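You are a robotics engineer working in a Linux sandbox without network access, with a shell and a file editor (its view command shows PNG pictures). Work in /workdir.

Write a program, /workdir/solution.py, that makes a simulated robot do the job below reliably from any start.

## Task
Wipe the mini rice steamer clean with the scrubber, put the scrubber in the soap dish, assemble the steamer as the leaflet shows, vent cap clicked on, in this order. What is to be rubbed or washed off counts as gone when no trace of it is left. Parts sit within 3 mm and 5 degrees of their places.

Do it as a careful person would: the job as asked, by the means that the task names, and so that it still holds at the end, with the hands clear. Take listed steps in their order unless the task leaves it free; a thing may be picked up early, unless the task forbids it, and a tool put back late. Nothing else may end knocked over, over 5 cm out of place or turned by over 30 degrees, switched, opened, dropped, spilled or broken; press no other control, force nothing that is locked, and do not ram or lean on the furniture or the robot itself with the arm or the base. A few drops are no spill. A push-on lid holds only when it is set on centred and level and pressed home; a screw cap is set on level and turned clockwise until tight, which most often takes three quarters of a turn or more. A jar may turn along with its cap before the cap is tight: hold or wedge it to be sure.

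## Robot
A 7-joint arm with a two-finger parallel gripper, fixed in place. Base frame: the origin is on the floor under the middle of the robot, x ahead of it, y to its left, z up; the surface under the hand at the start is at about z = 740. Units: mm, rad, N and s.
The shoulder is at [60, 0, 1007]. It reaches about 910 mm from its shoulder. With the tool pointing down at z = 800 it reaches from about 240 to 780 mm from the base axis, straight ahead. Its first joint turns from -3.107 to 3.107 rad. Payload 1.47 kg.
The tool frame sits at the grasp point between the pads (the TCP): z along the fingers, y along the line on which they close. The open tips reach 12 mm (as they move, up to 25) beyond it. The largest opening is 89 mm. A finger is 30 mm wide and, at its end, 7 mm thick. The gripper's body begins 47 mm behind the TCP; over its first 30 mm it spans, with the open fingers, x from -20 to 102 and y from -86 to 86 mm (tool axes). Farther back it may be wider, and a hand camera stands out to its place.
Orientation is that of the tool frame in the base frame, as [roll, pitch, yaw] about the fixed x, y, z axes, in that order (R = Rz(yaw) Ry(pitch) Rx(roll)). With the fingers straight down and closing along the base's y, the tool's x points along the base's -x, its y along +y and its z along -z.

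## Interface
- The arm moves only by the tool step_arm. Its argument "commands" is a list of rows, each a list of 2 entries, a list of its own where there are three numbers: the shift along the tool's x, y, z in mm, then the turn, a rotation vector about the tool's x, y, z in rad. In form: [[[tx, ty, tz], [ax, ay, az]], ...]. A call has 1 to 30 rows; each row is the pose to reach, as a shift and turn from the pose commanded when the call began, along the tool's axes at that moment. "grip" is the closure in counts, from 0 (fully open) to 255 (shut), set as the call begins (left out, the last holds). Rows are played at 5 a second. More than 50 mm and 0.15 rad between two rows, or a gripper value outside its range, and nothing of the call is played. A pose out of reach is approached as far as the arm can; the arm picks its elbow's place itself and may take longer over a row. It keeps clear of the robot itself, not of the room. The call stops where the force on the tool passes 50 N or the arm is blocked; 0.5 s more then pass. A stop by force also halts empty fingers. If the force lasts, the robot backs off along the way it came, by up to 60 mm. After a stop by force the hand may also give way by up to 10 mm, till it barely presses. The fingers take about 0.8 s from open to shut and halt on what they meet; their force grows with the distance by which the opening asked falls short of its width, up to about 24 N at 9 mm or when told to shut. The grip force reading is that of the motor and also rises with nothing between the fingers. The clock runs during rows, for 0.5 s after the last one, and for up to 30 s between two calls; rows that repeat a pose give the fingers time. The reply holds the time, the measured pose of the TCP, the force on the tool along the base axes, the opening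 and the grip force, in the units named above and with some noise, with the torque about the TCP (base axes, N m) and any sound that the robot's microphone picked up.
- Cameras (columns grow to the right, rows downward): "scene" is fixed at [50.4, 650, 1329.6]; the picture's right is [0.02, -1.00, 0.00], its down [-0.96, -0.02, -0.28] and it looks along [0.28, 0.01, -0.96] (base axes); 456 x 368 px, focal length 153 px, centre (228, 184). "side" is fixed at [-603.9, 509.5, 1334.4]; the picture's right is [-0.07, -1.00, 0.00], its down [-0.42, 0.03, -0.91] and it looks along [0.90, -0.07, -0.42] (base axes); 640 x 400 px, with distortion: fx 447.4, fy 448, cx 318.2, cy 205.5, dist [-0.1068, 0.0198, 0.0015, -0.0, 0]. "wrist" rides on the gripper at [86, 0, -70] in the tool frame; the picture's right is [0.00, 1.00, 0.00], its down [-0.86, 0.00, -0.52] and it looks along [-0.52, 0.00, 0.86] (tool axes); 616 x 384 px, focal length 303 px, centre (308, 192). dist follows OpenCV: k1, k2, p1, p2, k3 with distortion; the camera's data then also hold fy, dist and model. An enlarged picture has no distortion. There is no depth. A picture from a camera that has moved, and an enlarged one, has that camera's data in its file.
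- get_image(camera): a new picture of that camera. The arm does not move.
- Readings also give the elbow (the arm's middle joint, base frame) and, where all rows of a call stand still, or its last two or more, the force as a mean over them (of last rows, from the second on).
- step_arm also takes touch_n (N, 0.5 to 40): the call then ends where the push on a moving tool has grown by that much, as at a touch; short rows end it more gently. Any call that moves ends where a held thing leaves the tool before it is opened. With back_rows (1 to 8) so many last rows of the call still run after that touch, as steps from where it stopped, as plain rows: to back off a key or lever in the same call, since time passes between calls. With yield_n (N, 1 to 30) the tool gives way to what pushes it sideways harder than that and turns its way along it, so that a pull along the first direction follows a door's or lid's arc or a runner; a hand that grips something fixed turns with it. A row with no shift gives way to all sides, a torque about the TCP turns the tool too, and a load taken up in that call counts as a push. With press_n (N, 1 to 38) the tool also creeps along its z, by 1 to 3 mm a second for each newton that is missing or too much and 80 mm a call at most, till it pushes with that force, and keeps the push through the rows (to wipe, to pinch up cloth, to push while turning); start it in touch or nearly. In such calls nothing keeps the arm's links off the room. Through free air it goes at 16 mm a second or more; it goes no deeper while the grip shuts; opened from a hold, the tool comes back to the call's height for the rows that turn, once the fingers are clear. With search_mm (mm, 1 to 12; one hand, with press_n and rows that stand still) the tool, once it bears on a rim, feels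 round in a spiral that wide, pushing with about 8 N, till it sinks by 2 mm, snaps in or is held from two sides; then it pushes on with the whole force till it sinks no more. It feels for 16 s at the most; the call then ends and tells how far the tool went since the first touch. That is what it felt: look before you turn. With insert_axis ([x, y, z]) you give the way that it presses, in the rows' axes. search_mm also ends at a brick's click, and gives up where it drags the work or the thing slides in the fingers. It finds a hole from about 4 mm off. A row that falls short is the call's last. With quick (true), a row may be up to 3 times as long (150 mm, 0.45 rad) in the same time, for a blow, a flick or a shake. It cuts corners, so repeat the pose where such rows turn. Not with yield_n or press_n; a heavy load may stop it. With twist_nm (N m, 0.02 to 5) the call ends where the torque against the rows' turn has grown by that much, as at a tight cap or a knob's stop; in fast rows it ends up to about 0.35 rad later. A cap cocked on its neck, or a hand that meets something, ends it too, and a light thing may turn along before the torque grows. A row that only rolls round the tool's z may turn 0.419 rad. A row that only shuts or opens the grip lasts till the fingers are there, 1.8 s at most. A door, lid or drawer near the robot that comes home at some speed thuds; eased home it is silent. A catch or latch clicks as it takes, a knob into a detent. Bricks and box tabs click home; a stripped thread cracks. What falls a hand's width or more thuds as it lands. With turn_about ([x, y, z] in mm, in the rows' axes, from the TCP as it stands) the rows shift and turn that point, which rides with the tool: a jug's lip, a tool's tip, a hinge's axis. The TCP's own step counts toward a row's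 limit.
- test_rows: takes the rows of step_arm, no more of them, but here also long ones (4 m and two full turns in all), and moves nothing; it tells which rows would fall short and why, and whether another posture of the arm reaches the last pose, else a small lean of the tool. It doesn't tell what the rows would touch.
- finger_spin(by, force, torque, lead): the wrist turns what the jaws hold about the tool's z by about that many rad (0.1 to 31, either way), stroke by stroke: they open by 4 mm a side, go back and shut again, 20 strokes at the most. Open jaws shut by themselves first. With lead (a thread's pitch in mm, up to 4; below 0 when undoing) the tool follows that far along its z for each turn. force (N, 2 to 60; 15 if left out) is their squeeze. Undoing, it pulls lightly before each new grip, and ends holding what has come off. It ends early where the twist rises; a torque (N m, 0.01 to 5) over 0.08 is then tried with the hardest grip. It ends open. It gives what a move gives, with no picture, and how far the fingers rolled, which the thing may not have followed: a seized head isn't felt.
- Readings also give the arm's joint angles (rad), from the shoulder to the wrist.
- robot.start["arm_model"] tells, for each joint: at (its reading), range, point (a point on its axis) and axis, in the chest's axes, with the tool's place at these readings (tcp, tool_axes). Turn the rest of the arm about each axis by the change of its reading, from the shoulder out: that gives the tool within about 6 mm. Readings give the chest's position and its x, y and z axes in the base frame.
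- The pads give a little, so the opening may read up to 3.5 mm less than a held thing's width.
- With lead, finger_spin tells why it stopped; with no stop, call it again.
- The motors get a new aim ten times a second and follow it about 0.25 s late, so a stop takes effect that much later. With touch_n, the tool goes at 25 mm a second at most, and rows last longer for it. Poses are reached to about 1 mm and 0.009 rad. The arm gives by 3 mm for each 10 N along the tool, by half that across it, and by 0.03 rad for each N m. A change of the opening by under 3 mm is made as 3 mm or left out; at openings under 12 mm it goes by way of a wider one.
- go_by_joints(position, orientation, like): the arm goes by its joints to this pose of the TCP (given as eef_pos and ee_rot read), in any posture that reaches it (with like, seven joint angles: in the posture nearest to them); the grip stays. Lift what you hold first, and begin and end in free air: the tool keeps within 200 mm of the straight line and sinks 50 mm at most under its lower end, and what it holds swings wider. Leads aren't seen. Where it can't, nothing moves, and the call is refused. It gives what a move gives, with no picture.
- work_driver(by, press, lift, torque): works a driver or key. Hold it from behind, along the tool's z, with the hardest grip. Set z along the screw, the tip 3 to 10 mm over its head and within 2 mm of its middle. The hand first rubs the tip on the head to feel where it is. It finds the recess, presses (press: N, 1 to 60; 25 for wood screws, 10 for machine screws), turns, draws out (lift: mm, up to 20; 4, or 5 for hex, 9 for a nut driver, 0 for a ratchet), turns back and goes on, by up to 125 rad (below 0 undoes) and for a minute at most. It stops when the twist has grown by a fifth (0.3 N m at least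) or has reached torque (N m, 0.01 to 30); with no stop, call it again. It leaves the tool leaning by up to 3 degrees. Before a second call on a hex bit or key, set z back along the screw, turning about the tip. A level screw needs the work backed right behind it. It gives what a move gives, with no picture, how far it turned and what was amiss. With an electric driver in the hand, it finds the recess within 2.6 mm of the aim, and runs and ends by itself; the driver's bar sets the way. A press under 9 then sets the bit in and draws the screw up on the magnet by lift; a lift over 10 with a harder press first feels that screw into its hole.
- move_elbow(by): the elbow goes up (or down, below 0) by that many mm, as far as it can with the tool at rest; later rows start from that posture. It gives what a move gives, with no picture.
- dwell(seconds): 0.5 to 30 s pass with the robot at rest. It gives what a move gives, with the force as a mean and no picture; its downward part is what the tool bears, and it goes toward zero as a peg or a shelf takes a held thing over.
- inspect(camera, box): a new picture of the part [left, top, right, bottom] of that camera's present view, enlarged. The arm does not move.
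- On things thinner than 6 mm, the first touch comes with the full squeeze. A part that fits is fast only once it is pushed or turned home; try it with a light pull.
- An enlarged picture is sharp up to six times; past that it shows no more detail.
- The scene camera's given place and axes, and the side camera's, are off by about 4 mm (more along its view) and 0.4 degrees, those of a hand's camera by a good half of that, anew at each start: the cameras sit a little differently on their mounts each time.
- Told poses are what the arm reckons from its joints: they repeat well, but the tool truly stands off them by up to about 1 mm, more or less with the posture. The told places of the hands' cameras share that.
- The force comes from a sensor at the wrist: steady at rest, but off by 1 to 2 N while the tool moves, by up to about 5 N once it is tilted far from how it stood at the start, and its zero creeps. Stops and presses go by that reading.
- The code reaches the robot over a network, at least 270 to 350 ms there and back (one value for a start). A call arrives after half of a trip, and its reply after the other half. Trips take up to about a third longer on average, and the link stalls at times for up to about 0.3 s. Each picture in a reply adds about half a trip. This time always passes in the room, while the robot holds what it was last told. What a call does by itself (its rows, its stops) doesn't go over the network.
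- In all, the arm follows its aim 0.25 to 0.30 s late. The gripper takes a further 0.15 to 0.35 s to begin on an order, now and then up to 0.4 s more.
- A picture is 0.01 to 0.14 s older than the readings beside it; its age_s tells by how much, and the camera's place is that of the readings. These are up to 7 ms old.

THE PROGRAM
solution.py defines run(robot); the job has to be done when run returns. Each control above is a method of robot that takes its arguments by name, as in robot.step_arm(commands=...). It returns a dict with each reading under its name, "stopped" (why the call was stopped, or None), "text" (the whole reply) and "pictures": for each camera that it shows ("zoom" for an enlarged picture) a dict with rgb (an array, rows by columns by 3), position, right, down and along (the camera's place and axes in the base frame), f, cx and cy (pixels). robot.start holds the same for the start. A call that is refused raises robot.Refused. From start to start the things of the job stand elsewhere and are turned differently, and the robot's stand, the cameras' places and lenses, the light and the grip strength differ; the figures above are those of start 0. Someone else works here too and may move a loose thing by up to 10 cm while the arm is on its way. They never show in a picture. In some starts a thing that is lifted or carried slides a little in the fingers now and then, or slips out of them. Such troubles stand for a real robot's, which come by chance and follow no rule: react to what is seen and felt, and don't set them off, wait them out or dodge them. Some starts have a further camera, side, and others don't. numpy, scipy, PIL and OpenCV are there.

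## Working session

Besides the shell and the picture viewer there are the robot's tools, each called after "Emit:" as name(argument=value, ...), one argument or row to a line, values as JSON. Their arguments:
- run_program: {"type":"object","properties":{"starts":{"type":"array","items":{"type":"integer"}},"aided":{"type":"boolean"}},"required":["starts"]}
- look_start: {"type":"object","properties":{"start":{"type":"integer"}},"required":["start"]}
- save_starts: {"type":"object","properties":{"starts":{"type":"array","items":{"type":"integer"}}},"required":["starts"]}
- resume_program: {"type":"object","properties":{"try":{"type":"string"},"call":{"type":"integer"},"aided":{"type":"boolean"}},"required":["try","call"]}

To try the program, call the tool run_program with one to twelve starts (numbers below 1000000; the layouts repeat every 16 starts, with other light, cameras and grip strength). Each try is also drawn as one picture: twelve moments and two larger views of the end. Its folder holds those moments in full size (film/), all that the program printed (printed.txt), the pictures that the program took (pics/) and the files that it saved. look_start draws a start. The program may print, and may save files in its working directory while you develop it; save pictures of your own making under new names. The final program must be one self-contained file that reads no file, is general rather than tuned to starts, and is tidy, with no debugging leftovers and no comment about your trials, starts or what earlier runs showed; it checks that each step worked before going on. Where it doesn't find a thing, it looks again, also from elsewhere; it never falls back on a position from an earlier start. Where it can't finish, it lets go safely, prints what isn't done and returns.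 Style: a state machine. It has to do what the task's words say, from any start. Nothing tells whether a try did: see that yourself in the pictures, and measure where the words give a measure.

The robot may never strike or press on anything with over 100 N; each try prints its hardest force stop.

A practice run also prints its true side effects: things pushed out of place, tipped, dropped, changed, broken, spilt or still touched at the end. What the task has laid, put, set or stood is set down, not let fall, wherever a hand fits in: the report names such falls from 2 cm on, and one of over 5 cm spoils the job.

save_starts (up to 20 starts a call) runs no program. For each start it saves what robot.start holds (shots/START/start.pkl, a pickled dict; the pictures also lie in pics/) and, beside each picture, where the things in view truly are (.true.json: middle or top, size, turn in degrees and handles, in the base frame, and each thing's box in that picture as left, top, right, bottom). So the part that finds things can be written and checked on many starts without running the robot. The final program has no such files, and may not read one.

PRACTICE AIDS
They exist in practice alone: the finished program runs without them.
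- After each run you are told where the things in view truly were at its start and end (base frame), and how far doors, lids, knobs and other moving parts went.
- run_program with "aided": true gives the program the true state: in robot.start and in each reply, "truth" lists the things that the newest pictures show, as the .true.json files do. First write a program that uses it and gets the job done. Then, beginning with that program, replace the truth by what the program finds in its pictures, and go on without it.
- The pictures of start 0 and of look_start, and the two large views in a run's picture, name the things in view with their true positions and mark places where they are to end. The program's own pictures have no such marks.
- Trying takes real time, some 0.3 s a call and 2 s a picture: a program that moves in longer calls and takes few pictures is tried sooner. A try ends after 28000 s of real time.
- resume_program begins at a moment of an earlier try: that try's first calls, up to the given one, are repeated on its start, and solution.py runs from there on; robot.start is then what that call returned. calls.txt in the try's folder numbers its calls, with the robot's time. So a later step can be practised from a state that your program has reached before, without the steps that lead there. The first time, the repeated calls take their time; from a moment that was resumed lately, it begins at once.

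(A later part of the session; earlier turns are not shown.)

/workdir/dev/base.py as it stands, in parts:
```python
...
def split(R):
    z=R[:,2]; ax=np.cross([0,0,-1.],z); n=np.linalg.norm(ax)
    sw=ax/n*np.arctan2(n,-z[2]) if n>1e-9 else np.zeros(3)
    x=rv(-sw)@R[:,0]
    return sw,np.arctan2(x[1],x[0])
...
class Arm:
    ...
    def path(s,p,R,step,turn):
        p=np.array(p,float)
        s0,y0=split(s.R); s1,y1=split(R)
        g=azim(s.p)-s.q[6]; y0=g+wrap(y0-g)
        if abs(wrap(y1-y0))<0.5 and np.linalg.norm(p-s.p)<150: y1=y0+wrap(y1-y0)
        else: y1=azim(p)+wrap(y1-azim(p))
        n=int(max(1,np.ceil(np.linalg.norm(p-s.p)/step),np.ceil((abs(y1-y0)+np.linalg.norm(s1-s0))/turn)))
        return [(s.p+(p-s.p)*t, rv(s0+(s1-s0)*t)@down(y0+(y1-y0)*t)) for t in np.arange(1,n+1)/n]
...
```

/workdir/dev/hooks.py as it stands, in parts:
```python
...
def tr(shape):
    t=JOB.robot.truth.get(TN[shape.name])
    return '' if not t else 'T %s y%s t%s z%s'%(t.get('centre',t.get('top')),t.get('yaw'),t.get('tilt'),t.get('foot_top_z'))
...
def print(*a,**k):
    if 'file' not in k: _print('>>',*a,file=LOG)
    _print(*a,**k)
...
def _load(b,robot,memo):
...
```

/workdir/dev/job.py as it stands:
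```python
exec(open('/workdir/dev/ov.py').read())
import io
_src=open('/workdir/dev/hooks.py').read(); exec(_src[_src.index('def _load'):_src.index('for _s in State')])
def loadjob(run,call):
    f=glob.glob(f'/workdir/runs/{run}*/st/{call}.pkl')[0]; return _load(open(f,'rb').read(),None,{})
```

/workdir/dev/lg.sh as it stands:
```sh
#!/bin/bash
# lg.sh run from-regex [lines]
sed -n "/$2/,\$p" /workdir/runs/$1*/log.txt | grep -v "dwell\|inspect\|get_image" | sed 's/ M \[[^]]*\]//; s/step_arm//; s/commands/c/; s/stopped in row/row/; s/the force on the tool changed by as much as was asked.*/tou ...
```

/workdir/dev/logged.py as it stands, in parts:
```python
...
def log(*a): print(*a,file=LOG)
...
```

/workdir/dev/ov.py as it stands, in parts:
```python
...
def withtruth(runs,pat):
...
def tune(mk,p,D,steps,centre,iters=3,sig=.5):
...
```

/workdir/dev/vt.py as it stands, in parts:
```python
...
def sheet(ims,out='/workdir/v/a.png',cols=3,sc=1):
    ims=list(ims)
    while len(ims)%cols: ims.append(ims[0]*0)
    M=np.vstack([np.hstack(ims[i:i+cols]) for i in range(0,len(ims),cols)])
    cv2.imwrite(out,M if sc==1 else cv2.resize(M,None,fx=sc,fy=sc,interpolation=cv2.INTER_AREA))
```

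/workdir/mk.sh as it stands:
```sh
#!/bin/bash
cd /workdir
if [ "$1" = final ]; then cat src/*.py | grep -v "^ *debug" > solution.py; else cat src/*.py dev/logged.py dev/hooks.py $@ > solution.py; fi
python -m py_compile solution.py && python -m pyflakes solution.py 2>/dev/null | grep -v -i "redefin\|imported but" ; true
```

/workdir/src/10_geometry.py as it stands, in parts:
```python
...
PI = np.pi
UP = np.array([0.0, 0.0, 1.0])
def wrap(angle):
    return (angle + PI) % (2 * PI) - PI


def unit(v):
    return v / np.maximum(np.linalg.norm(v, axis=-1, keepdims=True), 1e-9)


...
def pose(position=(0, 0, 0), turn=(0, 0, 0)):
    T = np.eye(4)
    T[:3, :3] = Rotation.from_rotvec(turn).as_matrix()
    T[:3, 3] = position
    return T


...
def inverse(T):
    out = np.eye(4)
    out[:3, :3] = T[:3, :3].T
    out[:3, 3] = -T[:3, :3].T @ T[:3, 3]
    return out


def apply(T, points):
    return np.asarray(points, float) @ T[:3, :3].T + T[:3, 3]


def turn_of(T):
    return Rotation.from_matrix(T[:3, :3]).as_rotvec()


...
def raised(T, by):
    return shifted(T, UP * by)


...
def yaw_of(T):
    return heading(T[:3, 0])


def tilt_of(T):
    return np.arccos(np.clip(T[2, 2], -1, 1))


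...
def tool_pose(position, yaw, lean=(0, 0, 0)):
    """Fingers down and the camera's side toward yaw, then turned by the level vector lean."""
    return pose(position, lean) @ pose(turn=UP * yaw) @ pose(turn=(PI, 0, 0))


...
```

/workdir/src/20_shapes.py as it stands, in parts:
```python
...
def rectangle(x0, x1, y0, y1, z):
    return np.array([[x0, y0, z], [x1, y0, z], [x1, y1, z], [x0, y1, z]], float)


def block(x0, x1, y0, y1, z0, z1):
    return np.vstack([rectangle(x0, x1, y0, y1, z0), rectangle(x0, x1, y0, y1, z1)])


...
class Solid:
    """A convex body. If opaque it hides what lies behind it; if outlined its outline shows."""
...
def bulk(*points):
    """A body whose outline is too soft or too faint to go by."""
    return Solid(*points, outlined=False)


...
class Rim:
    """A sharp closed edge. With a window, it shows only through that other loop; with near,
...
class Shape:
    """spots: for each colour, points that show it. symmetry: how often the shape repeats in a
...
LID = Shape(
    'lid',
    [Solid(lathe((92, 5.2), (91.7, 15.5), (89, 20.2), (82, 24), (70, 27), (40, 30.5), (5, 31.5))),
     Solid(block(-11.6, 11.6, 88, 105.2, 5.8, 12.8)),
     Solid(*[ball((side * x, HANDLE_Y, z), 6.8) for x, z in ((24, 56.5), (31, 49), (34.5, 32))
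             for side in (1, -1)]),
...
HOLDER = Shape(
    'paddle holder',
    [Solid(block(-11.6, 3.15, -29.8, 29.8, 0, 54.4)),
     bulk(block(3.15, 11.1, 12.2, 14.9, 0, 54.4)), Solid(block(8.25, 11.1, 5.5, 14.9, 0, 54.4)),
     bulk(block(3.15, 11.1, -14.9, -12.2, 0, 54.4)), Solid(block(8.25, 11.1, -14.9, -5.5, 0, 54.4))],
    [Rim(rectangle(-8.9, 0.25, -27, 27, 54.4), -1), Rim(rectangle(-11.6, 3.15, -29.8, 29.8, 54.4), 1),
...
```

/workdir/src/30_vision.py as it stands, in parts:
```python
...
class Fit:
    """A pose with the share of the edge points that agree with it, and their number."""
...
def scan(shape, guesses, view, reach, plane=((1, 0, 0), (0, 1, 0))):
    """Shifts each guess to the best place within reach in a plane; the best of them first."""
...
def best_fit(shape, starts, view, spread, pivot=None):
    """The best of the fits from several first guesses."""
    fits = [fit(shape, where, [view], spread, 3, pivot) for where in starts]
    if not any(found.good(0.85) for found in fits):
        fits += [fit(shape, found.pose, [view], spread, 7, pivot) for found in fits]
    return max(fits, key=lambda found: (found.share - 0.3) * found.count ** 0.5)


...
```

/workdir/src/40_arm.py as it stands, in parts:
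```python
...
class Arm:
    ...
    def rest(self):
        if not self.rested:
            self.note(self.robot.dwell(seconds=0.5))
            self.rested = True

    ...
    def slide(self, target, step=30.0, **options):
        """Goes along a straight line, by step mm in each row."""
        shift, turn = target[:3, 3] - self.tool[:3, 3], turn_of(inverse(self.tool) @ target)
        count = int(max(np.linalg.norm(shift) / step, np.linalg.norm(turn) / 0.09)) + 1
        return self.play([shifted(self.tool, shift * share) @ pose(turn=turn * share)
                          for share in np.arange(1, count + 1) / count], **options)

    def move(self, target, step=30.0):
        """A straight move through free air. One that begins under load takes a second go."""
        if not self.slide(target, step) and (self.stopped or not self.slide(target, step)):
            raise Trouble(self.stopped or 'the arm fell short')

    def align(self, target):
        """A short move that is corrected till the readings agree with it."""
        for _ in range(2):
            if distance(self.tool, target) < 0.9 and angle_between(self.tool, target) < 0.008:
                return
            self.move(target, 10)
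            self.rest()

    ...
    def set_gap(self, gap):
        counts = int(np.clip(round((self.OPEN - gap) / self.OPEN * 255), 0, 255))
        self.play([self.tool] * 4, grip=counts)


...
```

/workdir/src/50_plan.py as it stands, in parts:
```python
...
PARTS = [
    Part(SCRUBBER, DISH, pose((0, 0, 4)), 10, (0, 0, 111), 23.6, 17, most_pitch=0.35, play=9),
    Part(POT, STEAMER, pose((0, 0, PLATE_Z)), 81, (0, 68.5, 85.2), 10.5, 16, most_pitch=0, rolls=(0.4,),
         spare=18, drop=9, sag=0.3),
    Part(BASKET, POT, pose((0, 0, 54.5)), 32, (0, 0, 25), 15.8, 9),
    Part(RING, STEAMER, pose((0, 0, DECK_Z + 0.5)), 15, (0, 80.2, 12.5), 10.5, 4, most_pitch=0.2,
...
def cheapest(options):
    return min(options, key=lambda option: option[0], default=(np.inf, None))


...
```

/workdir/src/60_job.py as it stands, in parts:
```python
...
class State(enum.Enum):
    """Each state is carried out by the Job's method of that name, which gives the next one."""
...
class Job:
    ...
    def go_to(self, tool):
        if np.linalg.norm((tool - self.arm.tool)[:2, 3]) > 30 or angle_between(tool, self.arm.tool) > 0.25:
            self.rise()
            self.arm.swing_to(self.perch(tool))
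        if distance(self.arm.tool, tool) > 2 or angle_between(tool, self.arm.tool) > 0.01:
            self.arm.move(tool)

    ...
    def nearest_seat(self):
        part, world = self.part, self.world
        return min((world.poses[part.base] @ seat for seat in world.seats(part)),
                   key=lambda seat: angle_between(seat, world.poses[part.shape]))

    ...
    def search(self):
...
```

View /workdir/v/a.png

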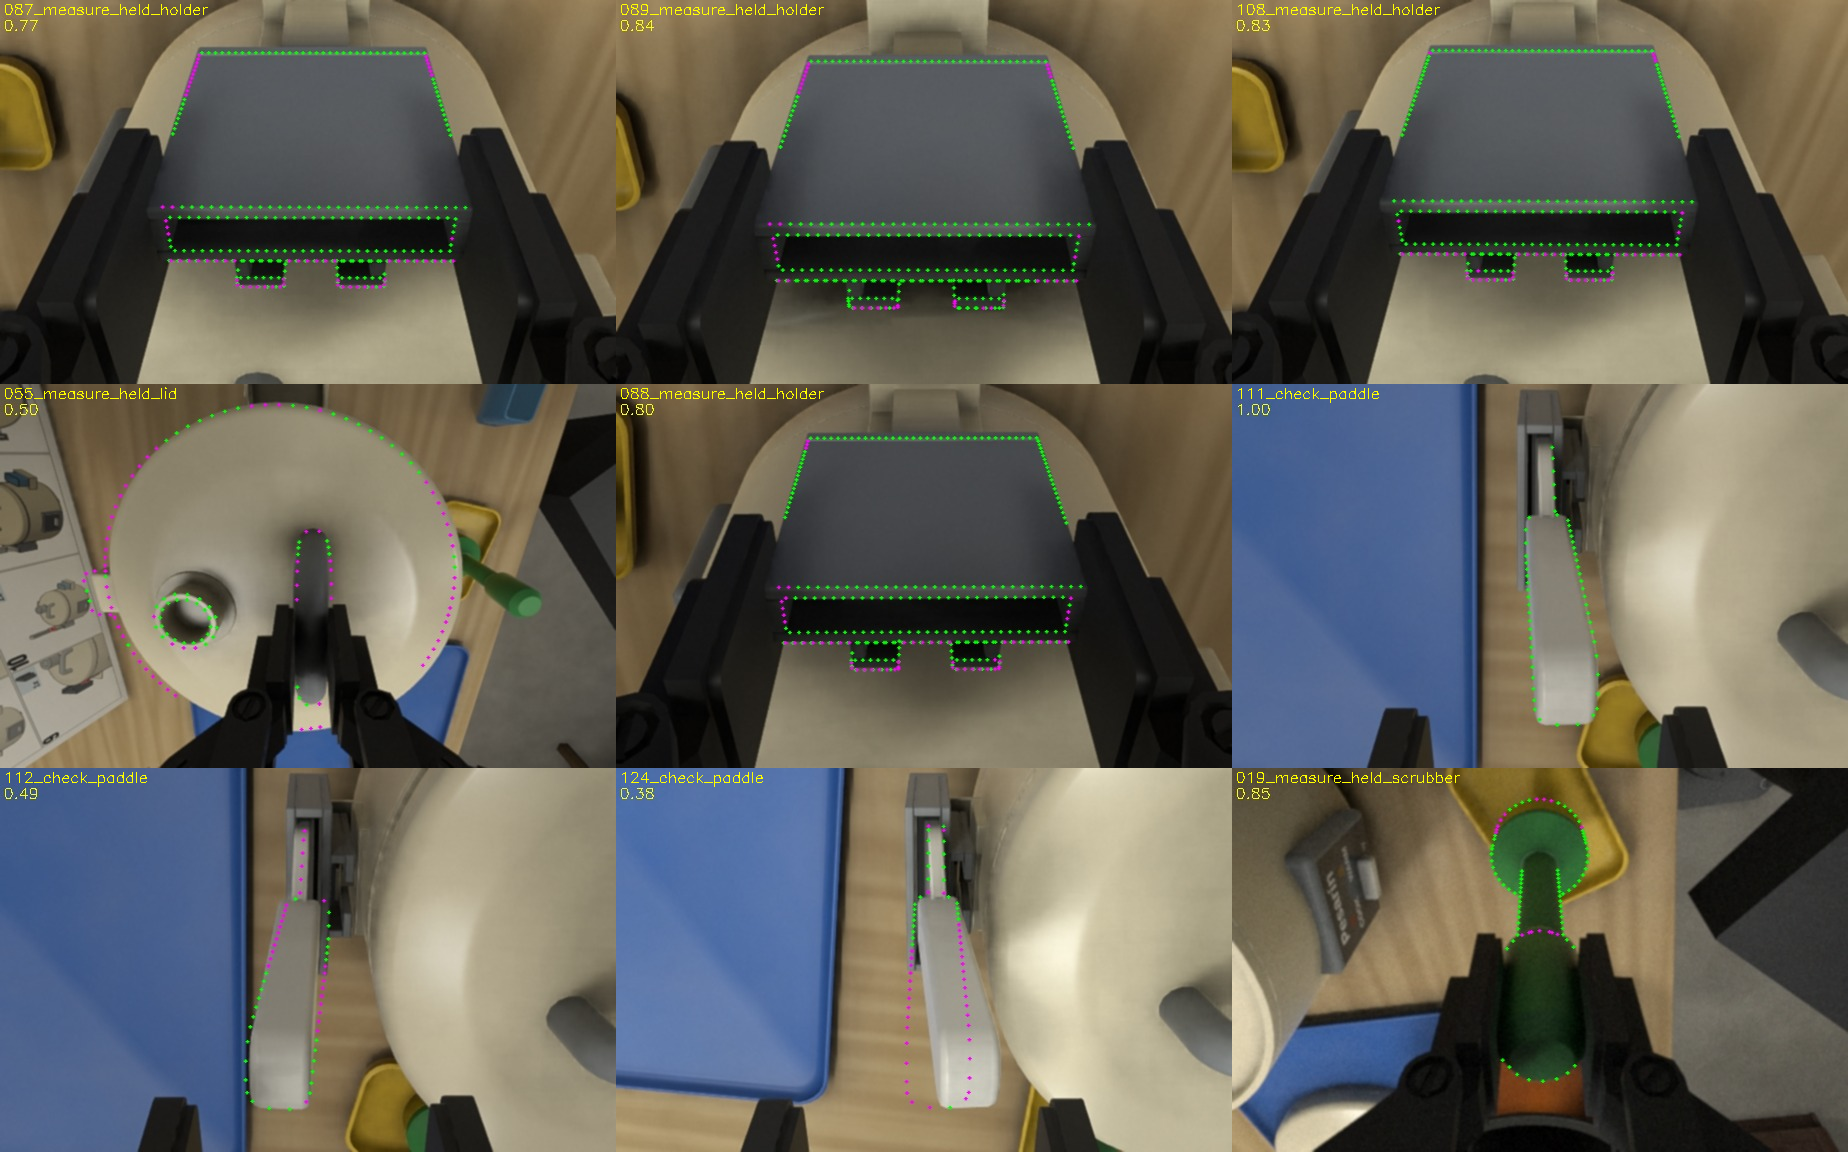

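```bash
cd /workdir && dev/lg.sh 018_start0 '== pick paddle holder' 22 170 | grep -v FIT; grep -A7 "== place paddle holder" runs/018_start11/log.txt | grep -v "dwell\|inspect" | cut -c1-170 | head -8; cat > /tmp/a.py <<'E'
exec(open('/workdir/dev/job.py').read())
for d in sorted(glob.glob('/workdir/runs/018*')):
    L=open(d+'/log.txt').read().split('\n')
    for i,l in enumerate(L):
        if l.startswith('== check paddle call'):
            J,_=loadjob(os.path.basename(d)+'/../'+os.path.basename(d),l.split()[-1]) if 0 else _load(open(d+'/st/%s.pkl'%l.split()[-1],'rb').read(),None,{})
            rel=inverse(J.world.poses[HOLDER])@J.arm.tool
            print(d[-7:],rel[:3,3],np.degrees(rel[:3,2]),'yaw %.1f'%np.degrees(yaw_of(rel)),re.search(r'F .* gap \S+',L[i-2])[0],re.search(r'F .*? M',L[i-1])[0],[re.search(r'T .*t\d',x)[0] for x in L[i:i+6] if x.startswith('FIT')])
E
python /tmp/a.py
```

```text
== pick paddle holder call 344
 345 625s {c: 4, grip: 27} [478.8, 415.2, 899.5] F [-0.7, 0.2, 0.0] gap 80.0 
 346 627s {c: 5} [479.2, 415.6, 987.2] F [-0.6, -0.3, 0.0] gap 80.0 
 347 634s {c: 30} [229.8, 573.6, 986.2] F [-0.6, -0.3, -0.3] gap 80.0 
 348 639s {c: 21} [21.7, 603.0, 985.3] F [-0.4, 0.1, 0.2] gap 80.0 
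 349 641s go_by_joints {} [21.5, 602.9, 985.1] F [-0.7, 0.1, 0.0] gap 80.0 q [ 1.59 0.46 0.06 1.38 -0.03 1.31 -2.02] 
 350 643s {c: 4} [19.9, 641.6, 900.0] F [-0.7, -0.2, -0.5] gap 80.0 
 353 646s {c: 3} [19.5, 642.4, 827.3] F [-0.6, -0.2, -0.5] gap 80.0 
 356 651s {c: 7, touch_n: 5} [19.7, 642.7, 800.6] F [-0.3, 0.1, -0.3] gap 80.0 
 357 653s {c: 4, grip: 255} [19.7, 642.6, 800.6] F [-0.4, 0.0, -0.4] gap 60.1 
 358 654s {c: 4} [19.5, 642.8, 830.2] F [-0.7, 0.2, -0.4] gap 60.1 
 359 658s {c: 10} [19.3, 643.0, 1025.5] F [-0.8, -0.1, -0.4] gap 60.1 
 360 659s {c: 2} [22.1, 602.3, 1026.1] F [-0.6, 0.0, -0.4] gap 60.1 
== place paddle holder call 360
 361 663s {c: 14} [306.6, 557.1, 1027.7] F [-0.7, -0.4, -0.9] gap 60.1 
 362 664s {c: 4} [307.8, 556.8, 919.5] F [-0.7, 0.3, -0.1] gap 60.1 
== place paddle holder call 349
  350 666s step_arm {'commands': 15} [254.5, 525.7, 1026.7] F [-0.3, -0.1, 0.0] M [0.06, -0.03, 0.01] gap 60.0 gf 27.8   
  351 667s step_arm {'commands': 4} [256.4, 525.5, 919.1] F [0.3, -0.1, 0.3] M [0.07, 0.02, 0.02] gap 60.0 gf 27.6   
FIT 087_measure_base_steamer 1.00 n26 [338.3 451.4 810.4] y-42.9 t0.0 d [1.3 0.4 0.1] [ 0.   0.  -0.5] T [341.0, 451.0, 812.0] y-43.0 t0 z[740.0, 884.0]
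FIT 088_measure_held_holder 0.80 n296 [260.1 521.9 884. ] y-42.4 t0.1 d [-1.4  0.   6.2] [ 0.2 -0.1 -0.1] T [259.0, 524.0, 884.0] y-43.0 t2 z[856.0, 912.0]
--
== place paddle holder call 361
  362 683s step_arm {'commands': 4} [256.9, 527.5, 925.8] F [0.0, -0.2, 0.1] M [0.06, 0.0, 0.01] gap 60.0 gf 27.8   
_start0 [ -4.9    0.22 153.57] [ -0.03   0.   -57.3 ] yaw 90.0 F [-0.7, -0.1, -0.2] M [0.03, -0.11, 0.01] gap 12.9 F [-0.8, 0.0, -0.2] M ['T 124_check_paddle 0.38 n56 [309.8 555.  880.9] y-38.3 t0.1 d [ 2.2 -1.2  0.4] [-0.   0.1  0.1] T [310.0, 554.0, 880.0] y-39.0 t4']
start10 [ -4.28   0.12 153.62] [ -0.09  -0.11 -57.3 ] yaw 89.7 F [-0.1, 0.9, 0.9] M [-0.14, -0.02, -0.01] gap 12.8 F [0.2, 0.7, 0.9] M ['T 099_check_paddle 1.00 n63 [258.3 373.4 879.5] y44.0 t0.3 d [ 0.8 -0.4 -0.6] [0.2 0.1 0.1] T [258.0, 374.0, 880.0] y44.0 t0']
start11 [ -3.84   0.01 153.62] [ -0.03   0.4  -57.29] yaw 90.0 F [-0.1, -0.2, 0.1] M [0.09, -0.01, 0.03] gap 13.2 F [0.0, -0.4, 0.2] M ['T 111_check_paddle 1.00 n56 [259.1 525.1 880.6] y-41.5 t2.0 d [ 1.8 -1.6 -0.2] [1.4 1.4 0.7] T [259.0, 526.0, 880.0] y-43.0 t2']
start11 [ -4.51  -0.59 153.32] [ -0.03  -0.11 -57.3 ] yaw 89.9 F [0.1, 0.0, 0.2] M [0.06, 0.03, 0.03] gap 13.2 F [0.1, -0.3, 0.2] M ['T 112_check_paddle 0.49 n55 [256.7 527.3 881.1] y-42.1 t4.6 d [-0.7  0.6  0.2] [-3.1 -3.4  0.1] T [254.0, 530.0, 880.0] y-43.0 t2']
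start12 [ -4.34  -0.32 153.67] [ -0.21  -0.17 -57.3 ] yaw 90.1 F [0.2, 0.4, 0.3] M [-0.03, 0.06, -0.01] gap 12.8 F [0.3, 0.3, 0.4] M ['T 102_check_paddle 1.00 n55 [349.7 524.5 880. ] y-42.2 t3.7 d [ 2.5 -2.4 -0.3] [2.6 2.6 0.5] T [350.0, 524.0, 880.0] y-43.0 t4']
start12 [ -4.13  -0.4  152.67] [ -0.09   0.29 -57.29] yaw 90.2 F [0.1, 0.3, 0.3] M [-0.03, 0.04, 0.0] gap 12.8 F [0.1, 0.1, 0.3] M ['T 103_check_paddle 1.00 n64 [346.7 527.7 880. ] y-42.6 t0.2 d [-0.5  0.8 -0.3] [ 0.2 -0.   0.1] T [347.0, 527.0, 880.0] y-43.0 t0']
start13 [ -5.02  -0.29 153.61] [ -0.38  -0.12 -57.29] yaw 90.1 F [0.8, 0.3, 0.8] M [-0.03, 0.12, 0.0] gap 12.8 F [0.9, 0.5, 0.6] M ['T 106_check_paddle 0.98 n63 [396.6 432.9 880.3] y-54.0 t0.1 d [-0.5  0.8 -0. ] [ 0.1 -0.1  0.2] T [396.0, 433.0, 880.0] y-54.0 t0']
start15 [ -3.9   -0.34 153.63] [  0.32  -0.11 -57.29] yaw 89.9 F [-0.6, -0.6, 0.3] M [0.08, -0.11, -0.01] gap 12.8 F [-0.8, -0.7, 0.3] M ['T 101_check_paddle 1.00 n64 [378.7 426.7 880.2] y-41.9 t0.1 d [ 0.3 -0.1 -0.2] [ 0.1 -0.   0.5] T [379.0, 426.0, 880.0] y-43.0 t0']
_start7 [ -4.17   0.02 153.52] [  0.09   0.29 -57.29] yaw 90.0 F [0.1, -0.8, 0.6] M [0.12, 0.01, -0.01] gap 13.1 F [0.1, -0.7, 0.7] M ['T 099_check_paddle 0.98 n63 [507.4 128.6 879.9] y-87.2 t0.2 d [-0.2  0.7 -0.3] [-0.2 -0.2 -0.2] T [507.0, 128.0, 880.0] y-87.0 t0']
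_start8 [ -4.06  -0.11 154.22] [  0.09  -0.23 -57.3 ] yaw 89.7 F [0.1, 0.5, 0.0] M [-0.04, 0.01, 0.0] gap 13.3 F [0.1, 0.3, -0.2] M ['T 108_check_paddle 1.00 n63 [272.4 519.1 880.5] y-46.1 t0.3 d [-0.1 -0.5 -0.4] [ 0.1 -0.3 -0.5] T [272.0, 519.0, 880.0] y-46.0 t0']
_start9 [ -4.26  -0.04 153.42] [  0.09  -0.17 -57.3 ] yaw 90.1 F [0.2, 0.8, 0.6] M [-0.12, 0.0, 0.02] gap 13.2 F [0.1, 0.9, 0.5] M ['T 097_check_paddle 1.00 n56 [328.9 510.3 880. ] y-44.4 t0.2 d [-0.7 -1.1 -0.1] [ 0.1 -0.1  0.2] T [329.0, 510.0, 880.0] y-45.0 t0']
```

```bash
cd /workdir && grep -n "== straighten" runs/018_start{0,11,12}/log.txt; cat > /tmp/r.py <<'E'
RESUME='/workdir/runs/018_start11/st/CALL.pkl'
def straighten_test(self):
    arm, shape, seat = self.arm, self.part.shape, self.nearest_seat()
    tools = [tool_pose(apply(seat, UP * (shape.height - 10)), yaw_of(seat) + side * PI / 2) for side in (1, -1)]
    cost, tool = cheapest([(self.world.cost(tool, 40, 50, shape), tool) for tool in tools])
    self.go_to(raised(tool, 50)); arm.set_gap(40)
    arm.slide(tool, 4, touch_n=4); arm.rest(); arm.align(tool)
    rng=np.random.default_rng(0)
    for k in range(16):
        # tip it over first
        side=1 if k%4<2 else -1
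        arm.move(tool@pose((0,side*(20-6.5+6),0)),4); arm.move(tool@pose((0,rng.normal()*.5,0)),4)
        self.robot.get_image(camera='wrist'); t0=tr(shape)
        arm.set_gap(0)
        if k%2: arm.set_gap(16.5)
        arm.set_gap(40); arm.rest()
        self.robot.get_image(camera='wrist'); log('TEST',k%2,t0,'->',tr(shape))
    return State.DONE
Job.straighten=straighten_test
E
c=$(grep -m1 "== straighten" runs/018_start11/log.txt | awk '{print $NF}'); sed -i "s/CALL/$c/" /tmp/r.py; ./mk.sh /tmp/r.py; echo $c
```

```text
runs/018_start0/log.txt:724:== straighten paddle call 498
runs/018_start11/log.txt:620:== straighten paddle call 432
runs/018_start11/log.txt:635:== straighten paddle call 443
runs/018_start12/log.txt:578:== straighten paddle call 406
runs/018_start12/log.txt:596:== straighten paddle call 420
432
```

Emit:
resume_program(
  try="018_start11",
  call=432,
  aided=true,
)

```text
start 11: the program ran to its end; ended at 1038 s after 126 calls; force stops 0; side effects: none; picture: runs/019_start11/film.png
truly, at the start (base frame, mm): scrubber middle [276.0, 641.0, 809.0], turned 135.0 degrees; mini rice steamer middle [341.0, 451.0, 812.0], turned -43.0 degrees; wand dish top [197.0, 342.0, 744.0], turned 125.0 degrees; mini steamer pot middle [78.0, 509.0, 787.0], turned 135.0 degrees; steam basket middle [508.0, 49.0, 761.0], turned -116.0 degrees; sealing ring middle [566.0, 271.0, 752.0], turned 135.0 degrees; mini steamer lid middle [130.0, 697.0, 776.0], turned 73.0 degrees; steam valve middle [2.0, 631.0, 754.0], turned 135.0 degrees; drip cup middle [298.0, 226.0, 764.0], turned -142.0 degrees; paddle holder middle [-51.0, 573.0, 771.0], turned 30.0 degrees; mini rice paddle middle [666.0, 172.0, 750.0], turned 84.0 degrees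; vent cap middle [382.0, 128.0, 757.0], turned 40.0 degrees
truly, at the end (base frame, mm): scrubber middle [197.0, 342.0, 809.0], turned 172.0 degrees; mini rice steamer middle [341.0, 451.0, 812.0], turned -43.0 degrees; wand dish top [197.0, 342.0, 744.0], turned 125.0 degrees; mini steamer pot middle [339.0, 452.0, 829.0], turned 48.0 degrees; steam basket middle [340.0, 453.0, 858.0], turned -52.0 degrees; sealing ring middle [338.0, 452.0, 870.0], turned 168.0 degrees; mini steamer lid middle [342.0, 456.0, 903.0], turned -42.0 degrees; steam valve middle [366.0, 483.0, 911.0], turned 109.0 degrees; drip cup middle [417.0, 379.0, 824.0], turned 137.0 degrees; paddle holder middle [260.0, 526.0, 823.0], turned -43.0 degrees; mini rice paddle middle [256.0, 527.0, 880.0], turned -43.0 degrees; vent cap middle [366.0, 482.0, 915.0], turned 89.0 degrees; dish tray middle [106.0, 615.0, 746.0], turned -45.0 degrees; soap dish middle [197.0, 342.0, 747.0], turned 125.0 degrees; leaflet middle [537.0, 712.0, 873.0], turned -42.0 degrees
```

```bash
cd /workdir && grep TEST runs/019*/log.txt | sed 's/z\[[^]]*\]//g'; grep "grip" runs/019*/log.txt | sed -n 4,7p | cut -c1-150
```

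```text
TEST 0 T [259.0, 526.0, 880.0] y-43.0 t3  -> T [256.0, 528.0, 880.0] y-42.0 t0 
TEST 1 T [260.0, 525.0, 880.0] y-43.0 t4  -> T [257.0, 528.0, 880.0] y-43.0 t0 
TEST 0 T [254.0, 530.0, 880.0] y-43.0 t3  -> T [254.0, 530.0, 880.0] y-43.0 t3 
TEST 1 T [254.0, 530.0, 880.0] y-43.0 t3  -> T [257.0, 527.0, 880.0] y-42.0 t0 
TEST 0 T [259.0, 526.0, 880.0] y-43.0 t2  -> T [257.0, 528.0, 880.0] y-43.0 t0 
TEST 1 T [259.0, 526.0, 880.0] y-43.0 t2  -> T [255.0, 530.0, 880.0] y-43.0 t2 
TEST 0 T [254.0, 530.0, 880.0] y-43.0 t2  -> T [257.0, 528.0, 880.0] y-43.0 t0 
TEST 1 T [254.0, 530.0, 880.0] y-43.0 t3  -> T [257.0, 527.0, 880.0] y-43.0 t0 
TEST 0 T [260.0, 525.0, 880.0] y-43.0 t3  -> T [255.0, 528.0, 880.0] y-42.0 t0 
TEST 1 T [259.0, 524.0, 880.0] y-43.0 t4  -> T [255.0, 528.0, 880.0] y-43.0 t0 
TEST 0 T [256.0, 527.0, 880.0] y-43.0 t0  -> T [258.0, 525.0, 880.0] y-42.0 t2 
TEST 1 T [256.0, 527.0, 880.0] y-43.0 t0  -> T [256.0, 527.0, 880.0] y-42.0 t0 
TEST 0 T [256.0, 527.0, 880.0] y-43.0 t0  -> T [256.0, 527.0, 880.0] y-42.0 t0 
TEST 1 T [256.0, 527.0, 880.0] y-43.0 t0  -> T [256.0, 527.0, 880.0] y-42.0 t0 
TEST 0 T [259.0, 525.0, 880.0] y-43.0 t2  -> T [256.0, 527.0, 880.0] y-42.0 t0 
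TEST 1 T [254.0, 529.0, 880.0] y-43.0 t3  -> T [256.0, 527.0, 880.0] y-43.0 t0 
  449 862s step_arm {'commands': 4, 'grip': 255} [257.5, 526.4, 950.6] F [0.1, -0.3, 0.1] M [0.1, 0.01, 0.02] gap 13.2 gf 27.8   
  450 865s step_arm {'commands': 4, 'grip': 208} [257.5, 526.4, 950.6] F [0.0, -0.3, -0.1] M [0.1, 0.0, 0.02] gap 15.9 gf 0.1   
  451 867s step_arm {'commands': 4, 'grip': 140} [257.4, 526.4, 950.6] F [0.0, -0.5, 0.0] M [0.11, 0.0, 0.03] gap 40.0 gf 0.1   
  457 876s step_arm {'commands': 4, 'grip': 255} [257.6, 526.9, 950.8] F [0.0, -0.4, -0.1] M [0.11, 0.01, 0.02] gap 13.2 gf 28.4   
```

```bash
cd /workdir && cat > dev/h1.py <<'E'
exec(open('/workdir/dev/ov.py').read())
import collections
OFF={'lid':(0,6.6,31.7)}
PART={p.shape:p for p in PARTS}
def cen(s): return OFF.get(s.name,(s.points.min(0)+s.points.max(0))/2)
def data(runs):
    out=[]; last=None
    for v,d in withtruth(runs,'measure_held'):
        key=(d['run'],d['cam'].tobytes(),d['guess'].tobytes())
        if last and last[0]==d['run'] and np.allclose(last[1],d['cam']) : continue
        last=(d['run'],d['cam']); out.append((v,d))
    return out
def err(d,where):
    e=apply(where,cen(d['shape']))-d['T']; x=unit(d['tool'][:3,0]*[1,1,0]); y=np.cross(UP,x)
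    t=np.degrees(tilt_of(where))-float(d['tilt'])
    yw=np.degrees(wrap((yaw_of(where)-np.radians(d['yaw']))*2)/2) if d['shape'].symmetry and float(d['tilt'])<20 else 0
    return np.r_[e@x,e@y,e[2],t,yw]
def report(name,D,f):
    A=collections.defaultdict(list)
    for v,d in D:
        r=f(v,d); slid=np.linalg.norm(err(d,d['guess'])[:3])>2.6
        A[d['shape'].name+(' flat' if float(d['tilt'])>45 else ''),slid].append(np.r_[err(d,r.pose),r.share]); d['r']=r
    print('--',name)
    for k in sorted(A):
        a=np.array(A[k]); print('%-14s%s %3d mean %s rms %s max %s sh %.2f/%.2f'%(k[0][-12:],'S' if k[1] else ' ',len(a),a.mean(0)[:3].round(1),np.sqrt((a**2).mean(0))[:5].round(1),np.abs(a).max(0)[:4].round(1),a[:,5].mean(),a[:,5].min()))
E
cat > /tmp/a.py <<'E'
exec(open('/workdir/dev/h1.py').read())
D=data(['018']); print(len(D))
report('prior',D,lambda v,d:Fit(d['guess'],1,99))
def free(v,d):
    part=PART[d['shape']]; pads=d['pivot']; guess=d['guess']; tool=d['tool']; sag=part.sag or .1*(part.shape is LID)
    gs=[pads@pose(turn=(s,p,0))@inverse(pads)@guess for s in np.arange(-sag,sag+.01,.05) for p in (0,)]
    return best_fit(part.shape,[guess]+scan(part.shape,gs,v,14,tool[:3,[0,2]].T)[:3],v,(4,.5,4,sag/2+.02*part.leans+.005,.03,.003+.02*part.leans),pads)
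report('free',D,free)
E
OMP_NUM_THREADS=1 python /tmp/a.py | tr -s ' '
```

```text
250
-- prior
basket 20 mean [-0.2 -0.1 0.1] rms [0.4 0.5 0.4 0.3 0. ] max [1. 1.4 1.1 0.4] sh 1.00/1.00
drip cup 18 mean [ 0.1 -0. -0.1] rms [0.4 0.4 0.6 0.6 0.6] max [1.1 0.7 0.9 1.7] sh 1.00/1.00
drip cup S 4 mean [ 0.1 0.3 -4.5] rms [0.6 0.3 4.8 1.1 0.5] max [1.1 0.3 6.6 1.9] sh 1.00/1.00
lid 20 mean [-0. -0.1 0.4] rms [0.4 0.4 0.7 0.9 0.4] max [0.9 0.8 1.9 2.8] sh 1.00/1.00
paddle 22 mean [ 0.2 -0. 0. ] rms [1. 0.3 0.6 0.5 1.4] max [2. 0.5 1.5 0.9] sh 1.00/1.00
paddle S 2 mean [ 1.3 -0.3 -3.5] rms [1.6 0.4 3.6 0.9 0.4] max [2.2 0.5 4.4 0.9] sh 1.00/1.00
paddle flat 10 mean [-0.2 0.1 0.2] rms [0.4 0.6 0.5 0.1 0. ] max [1. 1. 1.1 0.3] sh 1.00/1.00
addle holder 26 mean [-1. 0. -0.1] rms [1.3 0.4 0.5 1.1 0.4] max [2.4 0.9 1.5 1.9] sh 1.00/1.00
addle holder S 3 mean [-0.4 -0.2 6. ] rms [0.4 0.8 6.1 1.8 0.5] max [0.6 1. 6.8 1.9] sh 1.00/1.00
pot 20 mean [ 0.1 0.1 -0. ] rms [0.4 0.7 0.6 0.4 0. ] max [1. 1.3 1.3 0.8] sh 1.00/1.00
scrubber 39 mean [ 0. -0. 0.4] rms [0.6 0.5 0.7 0.3 0. ] max [1.3 1. 1.7 0.8] sh 1.00/1.00
scrubber S 4 mean [0.3 0.2 4.6] rms [0.6 0.4 4.8 0.5 0. ] max [1. 0.7 5.9 0.8] sh 1.00/1.00
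sealing ring 19 mean [-0.1 -0. 0.1] rms [0.7 0.5 0.8 0.3 0. ] max [1.8 1. 1.7 0.6] sh 1.00/1.00
sealing ring S 1 mean [-2.7 -0.6 0.2] rms [2.7 0.6 0.2 0.3 0. ] max [2.7 0.6 0.2 0.3] sh 1.00/1.00
valve 20 mean [-0.4 -0.1 0.1] rms [0.6 0.6 0.4 0.4 0. ] max [1.9 1.3 1.2 0.9] sh 1.00/1.00
vent cap 21 mean [-0.3 -0.1 -0.1] rms [0.6 0.4 0.6 0.2 0. ] max [1.8 0.9 1.9 0.6] sh 1.00/1.00
vent cap S 1 mean [-0.6 1.5 -3.7] rms [0.6 1.5 3.7 0.1 0. ] max [0.6 1.5 3.7 0.1] sh 1.00/1.00
-- free
basket 20 mean [-0.2 -0. -0. ] rms [0.4 0.4 0.4 0.3 0. ] max [0.9 0.9 1. 0.5] sh 0.97/0.95
drip cup 18 mean [ 0.2 -0. 0. ] rms [0.4 0.4 0.5 0.5 0.6] max [1.1 0.7 0.8 0.9] sh 0.97/0.85
drip cup S 4 mean [-0.1 0.2 -0.1] rms [0.4 0.2 0.4 0.6 0.4] max [0.7 0.4 0.7 0.8] sh 0.99/0.99
lid 20 mean [-0.6 -0.2 0.4] rms [0.7 0.4 0.6 0.6 0.4] max [1.1 1. 1.1 1.1] sh 0.92/0.87
paddle 22 mean [ 0.6 -0. -0.3] rms [0.9 0.3 0.8 1.1 0.7] max [1.9 0.7 2.2 2.1] sh 0.91/0.82
paddle S 2 mean [ 0.2 -0. 0.1] rms [0.3 0.2 0.6 0.1 0.2] max [0.4 0.2 0.6 0.1] sh 0.89/0.87
paddle flat 10 mean [-0.2 0.1 0.5] rms [0.5 0.4 0.6 0.6 0. ] max [0.8 0.9 1. 0.9] sh 0.90/0.87
addle holder 26 mean [-0.5 0. -0. ] rms [0.7 0.3 0.4 0.4 0.4] max [1.9 0.6 0.9 1.7] sh 0.85/0.79
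addle holder S 3 mean [-0.5 -0. -0.1] rms [0.6 0.6 0.2 0.2 0.5] max [1. 0.9 0.3 0.3] sh 0.83/0.82
pot 20 mean [ 0. 0.2 -0. ] rms [0.4 0.6 0.3 0.3 0. ] max [0.8 1. 0.7 0.6] sh 0.99/0.97
scrubber 39 mean [ 0.1 -0. 0.6] rms [0.5 0.5 0.9 0.5 0. ] max [1.1 0.8 2.4 1.3] sh 0.90/0.77
scrubber S 4 mean [-0.2 0.2 0.4] rms [0.9 0.4 1.7 0.4 0. ] max [1.3 0.7 3. 0.7] sh 0.88/0.85
sealing ring 19 mean [-0.2 0.1 -0.5] rms [0.7 0.5 0.7 0.3 0. ] max [1.9 1. 1.3 0.5] sh 0.93/0.87
sealing ring S 1 mean [-2.6 -0.6 0.2] rms [2.6 0.6 0.2 0.3 0. ] max [2.6 0.6 0.2 0.3] sh 0.88/0.88
valve 20 mean [-0.4 -0. 0.1] rms [0.6 0.5 0.5 0.4 0. ] max [1.7 1.1 1.3 0.9] sh 1.00/1.00
vent cap 21 mean [-0.4 -0. -0.2] rms [0.7 0.4 0.5 0.4 0. ] max [1.7 0.7 0.9 0.6] sh 0.95/0.83
vent cap S 1 mean [-0.3 0.9 -0.2] rms [0.3 0.9 0.2 0.6 0. ] max [0.3 0.9 0.2 0.6] sh 0.99/0.99
```

```bash
cd /workdir && cat > /tmp/a.py <<'E'
exec(open('/workdir/dev/h1.py').read())
D=withtruth(['016','018'],'holder')
D=[(v,d) for v,d in D if np.linalg.norm(apply(d['pose'],(-.25,0,27.3))-d['T'])<4]
held=[x for x in D if 'held' in x[0].name and x[1]['tilt']=='0']; base=[x for x in D if 'base' in x[0].name]; pk=[x for x in D if 'pick' in x[0].name or 'check' in x[0].name]
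print(len(held),len(base),len(pk)); D=held[::2]+base[::5]+pk[::6]
def mk(p):
    x0,x1,hw,top,s0,s1,sw,c0,c1,cy,z0,foot=p
    return Shape('paddle holder',
    [Solid(rectangle(x0,x1,-hw,hw,top),rectangle(x0-foot,x1,-hw-foot,hw+foot,z0)),
     bulk(block(x1, c1, cy-2.7, cy, z0, top)), Solid(block(c0, c1, 5.5, cy, z0, top)),
     bulk(block(x1, c1, -cy, -cy+2.7, z0, top)), Solid(block(c0, c1, -cy, -5.5, z0, top))],
    [Rim(rectangle(s0, s1, -sw, sw, top), -1), Rim(rectangle(x0, x1, -hw, hw, top), 1),
     Rim(rectangle(c0, c1, 5.5, cy, top), 1), Rim(rectangle(c0, c1, -cy, -5.5, top), 1)], symmetry=1, shade=0.7)
p=tune(mk,[-11.6,3.15,29.8,54.4,-8.9,.25,27,8.25,11.1,14.9,0,0],D,[.25,.25,.2,.3,.2,.2,.2,.25,.25,.2,.4,.25],(-.25,0,27.3),iters=3,sig=.7)
for k in ('held','base','pick'):
    e=np.array([apply(pose(turn=turn_of(inverse(d['pose']))),d['e']) for v,d in D if k in v.name]); print(k,e.mean(0),e.std(0))
sheet([cv2.resize(v.raw[...,::-1],(616,384)) for v,d in (held[0],pk[4],base[3])])
E
rm -f v/a.png; OMP_NUM_THREADS=1 timeout 570 python /tmp/a.py
```

```text
38 42 63
start 2.544240464783356
[-11.85   3.15  29.8   54.7   -8.7    0.45  27.     8.25  11.1   14.9    0.    -0.25] 2.241
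[-11.7    3.15  29.8   54.7   -8.7    0.33  27.     8.25  11.1   14.9    0.24  -0.1 ] 2.099
[-11.7    3.15  29.8   54.92  -8.7    0.4   27.     8.34  11.1   14.9    0.24  -0.1 ] 2.069
held [ 0.05  0.16 -0.28] [0.37 0.33 0.31]
base [0.03 0.3  0.46] [0.16 0.33 0.11]
pick [0.16 0.18 0.07] [0.33 0.22 0.2 ]
```

View /workdir/v/a.png

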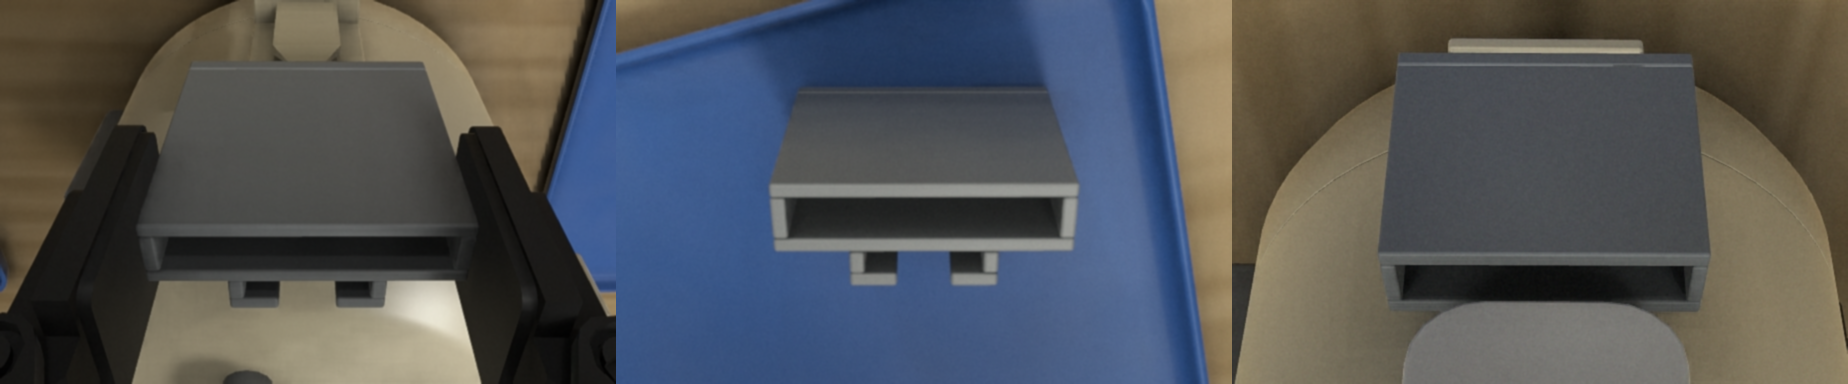

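```bash
cd /workdir && dev/lg.sh 018_start0 '== pick drip cup' 40 175 | sed -n '5,34p' | grep -v "base_\|==\|>>\|!!"; echo; dev/lg.sh 018_start14 '== pick drip cup' 24 175 | grep "pick_cup\|held\|grip: 255\|touch_n" | tail -5; echo; dev/lg.sh 018_start8 '== place vent cap' 14 175 | grep -v "==\|>>\|!!"
```

```text
 305 568s {c: 21} [336.0, 267.0, 991.1] F [-0.7, -0.1, -0.3] gap 71.4 
 306 570s {c: 4} [337.8, 267.0, 896.5] F [-0.7, 0.2, -0.2] gap 71.4 
FIT 071_pick_cup 0.99 n224 [332.4 267.4 764.7] y-30.2 t0.0 d [-2. -0.8 -1.8] [0. 0. 0.1] T [332.0, 267.0, 764.0] y-31.0 t0 z[740.0, 788.0]
 309 573s {c: 3} [334.8, 265.6, 819.9] F [-0.5, 0.1, 0.0] gap 71.4 
FIT 072_pick_cup 0.96 n224 [332.2 267.3 764.1] y-30.1 t0.0 d [-0.3 -0.2 -0.6] [0. 0. 0.1] T [332.0, 267.0, 764.0] y-31.0 t0 z[740.0, 788.0]
FIT 073_pick_cup 0.99 n448 [332.1 267.4 764.1] y-30.2 t0.0 d [-0. 0.2 -0. ] [ 0. 0. -0.1] T [332.0, 267.0, 764.0] y-31.0 t0 z[740.0, 788.0]
 312 577s {c: 7, touch_n: 5} [335.2, 266.1, 793.7] F [-0.6, 0.2, -0.1] gap 71.4 
 313 580s {c: 4, grip: 255} [334.7, 266.0, 794.2] F [-0.6, 0.0, 0.2] gap 51.5 
 314 581s {c: 4} [335.3, 266.0, 824.3] F [-0.4, -0.4, -0.3] gap 51.5 
 315 584s {c: 10} [335.5, 266.9, 1023.7] F [-0.7, 0.3, 0.0] gap 51.5 
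 316 586s {c: 6} [479.1, 416.8, 1021.6] F [-0.5, 0.7, -1.2] gap 51.5 
 317 588s {c: 5} [480.4, 416.6, 900.3] F [-0.5, -0.2, 0.5] gap 51.5 
FIT 075_measure_held_cup 0.99 n159 [477.5 419.1 873.3] y-39.3 t0.6 d [-1.3 -0.2 -3.1] [ 0.2 -0.1 -0.1] T [477.0, 419.0, 873.0] y-39.0 t1 z[849.0, 898.0]
 321 592s {c: 3} [478.6, 414.6, 877.4] F [-0.3, 0.0, 0.1] gap 51.5 
FIT 076_measure_held_cup 0.97 n160 [476.1 416.8 850.7] y-39.3 t0.1 d [ 0.2 0. -0.3] [ 0.1 -0.1 -0. ] T [476.0, 417.0, 850.0] y-39.0 t1 z[826.0, 875.0]
 325 596s {c: 1} [478.9, 416.0, 876.0] F [-0.6, 0.0, -0.4] gap 51.5 
 327 600s {c: 11, touch_n: 4} [479.0, 415.3, 844.8] F [-0.6, 0.6, -0.5] gap 51.1 
## drip cup short by -6.0
 329 604s {c: 9} [479.7, 415.0, 1019.8] F [-0.3, 0.3, -0.7] gap 51.1 
 330 606s {c: 5} [478.7, 416.1, 897.0] F [-0.5, 0.0, 0.1] gap 51.1 
FIT 079_measure_held_cup 0.98 n149 [475.4 418.7 876.4] y-39.3 t0.3 d [-1.8 0. -5.8] [-0. -0.4 -0. ] T [476.0, 418.0, 877.0] y-39.0 t2 z[852.0, 901.0]
 334 610s {c: 3} [479.2, 415.1, 870.5] F [-0.2, -0.1, -0.4] gap 51.1 

 311 600s {c: 7, touch_n: 5} [332.1, 263.5, 791.2] F [0.3, -0.2, 0.4] gap 72.1 
 312 602s {c: 4, grip: 255} [332.1, 263.5, 791.4] F [0.0, -0.2, 0.4] gap 51.7 
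FIT 075_measure_held_cup 0.97 n160 [460.6 397.3 873.4] y134.2 t0.4 d [-0.2 0.4 -3.4] [-0.1 0.2 0. ] T [461.0, 397.0, 873.0] y-46.0 t0 z[849.0, 898.0]
FIT 076_measure_held_cup 0.99 n158 [462.2 398.5 849.5] y135.1 t0.3 d [ 0.1 0. -0.2] [-0. 0.1 0. ] T [462.0, 399.0, 850.0] y-45.0 t1 z[825.0, 874.0]
 324 625s {c: 11, touch_n: 4} [462.9, 398.3, 847.9] F [0.0, -0.3, 0.7] gap 51.7 q [ 0.87 0.45 -0.1 1.8 0.04 0.9 1.54] STOP row 11: touch

 253 490s {c: 10} [379.9, 469.5, 1004.0] F [-0.1, 0.2, 0.0] gap 38.0 
 254 491s {c: 1} [380.4, 469.3, 982.0] F [0.0, 0.1, 0.1] gap 38.0 
FIT 067_measure_base_lid 0.92 n92 [351. 439.1 903.3] y-45.0 t0.0 d [-0.3 -0.4 0.1] [ 0. 0. -0.] T [356.0, 444.0, 903.0] y-45.0 t0 z[871.0, 934.0]
FIT 068_measure_held_cap 0.99 n181 [380. 468.7 960.9] y29.8 t0.2 d [-0.5 -0.6 0.4] [-0. -0.1 -0. ] T [380.0, 469.0, 960.0] y-19.0 t0 z[947.0, 974.0]
 258 495s {c: 2} [381.3, 468.7, 962.8] F [0.0, 0.3, -0.1] gap 38.0 
FIT 069_measure_held_cap 0.96 n180 [381.2 468.7 942.6] y29.8 t0.3 d [ 0.1 -0. -0.1] [-0. -0. -0.] T [381.0, 469.0, 942.0] y-19.0 t0 z[928.0, 956.0]
FIT 070_measure_base_lid 0.76 n97 [351.3 439.5 903.2] y-45.0 t0.0 d [ 0.3 0.3 -0.1] [0. 0. 0.] T [356.0, 444.0, 903.0] y-45.0 t0 z[871.0, 934.0]
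 262 500s {c: 12, touch_n: 4} [381.1, 469.5, 945.8] F [-0.2, 0.2, -0.4] gap 38.0 q [ 0.92 0.34 0.07 1.67 -0.03 1.12 -0.05] STOP row 8: touch
## vent cap short by 10.4
 264 502s {c: 3} [381.8, 469.6, 1003.5] F [-0.1, 0.4, -0.3] gap 38.0 
```

```bash
cd /workdir && dev/lg.sh 018_start0 '== place paddle call 480' 12 330 | grep -v FIT; dev/lg.sh 018_start9 '== place paddle call 381' 6 330;  dev/lg.sh 018_start0 '== straighten' 7 250; python dev/dg.py 018 | grep -c "gbj "; python dev/dg.py 018 | grep "gbj-" | awk '{print $2,$3}' | sort | uniq -c
```

```text
== place paddle call 480
 481 899s {c: 30} [472.1, 361.4, 1036.4] F [-0.6, 0.1, -0.6] gap 17.6 
 482 904s {c: 30} [356.4, 478.1, 1060.3] F [-0.6, 0.2, -0.4] gap 17.6 out of reach, approached as far as the arm can: row 22 (row 22: the arm is stretched; short by 10.0 mm and 0.07 rad)
 REFUSED go_by_joints {} it found no way there; nothing moved [274.6217562931286, 533.8485334440196, 1076.228342573147] [1.4606116326657905, 0.721641223582209, 0.0, 0.8128160343747018, -0.6458421074067937, 1.9679504595569317, -1.1474294315211158]
!! Trouble(the arm fell short)
>> place (paddle): the arm fell short
== recover paddle call 482
 484 907s {c: 2} [335.4, 445.0, 1079.0] F [-0.9, 0.5, -0.5] gap 17.6 
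== place paddle call 484
 485 909s move_elbow {by: 150} [336.8, 443.7, 1079.1] F [-0.1, 0.1, -1.3] gap 17.6 out of reach, approached as far as the arm can: row 1
 486 912s {c: 12} [273.6, 533.7, 1078.0] F [-0.4, 0.1, -0.8] gap 17.6 
 487 914s {c: 4} [289.6, 571.4, 983.5] F [-0.7, 0.4, -0.4] gap 17.6 
== place paddle call 381
 382 733s {c: 30} [494.2, 322.4, 1036.7] F [0.1, 0.7, -0.2] gap 17.5 
 383 737s {c: 30} [422.5, 415.1, 1052.2] F [0.1, 0.6, 0.1] gap 17.5 out of reach, approached as far as the arm can: row 15 (row 15: the arm is stretched; short by 8.0 mm and 0.052 rad)
 REFUSED go_by_joints {} it found no way there; nothing moved [303.96728227828805, 510.44303895450537, 1074.3762530543663] [1.4403088328089362, 0.7754285306528206, 0.0, 0.791757940781493, -0.7623352490447497, 2.054851477553008, -1.1229815328175237]
!! Trouble(the arm fell short)
>> place (paddle): the arm fell short
== straighten paddle call 498
 499 932s {c: 5} [287.4, 572.4, 1002.5] F [-0.5, 0.2, -0.4] gap 29.2 
 500 933s {c: 1} [280.5, 552.8, 1021.6] F [0.2, -0.9, -0.7] gap 29.2 
 501 934s move_elbow {by: 150} [279.8, 553.8, 1022.7] F [-0.7, 0.2, -0.2] gap 29.2 out of reach, approached as far as the arm can: row 1
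 502 936s {c: 26} [283.0, 551.7, 1020.9] F [-0.4, 0.1, -0.1] gap 29.2 out of reach, approached as far as the arm can: row 4 (row 4: the arm is stretched; short by 3.0 mm and 0.07 rad)
 503 938s go_by_joints {} [307.5, 555.5, 1018.7] F [-0.9, -0.1, -0.3] gap 29.2 q [ 1.14 0.48 0.01 1.25 -0.01 1.41 0.26] 
 504 939s {c: 1} [307.6, 556.4, 1000.4] F [-0.9, 0.1, -0.2] gap 29.2 
40
      2 place paddle
      1 survey call
```

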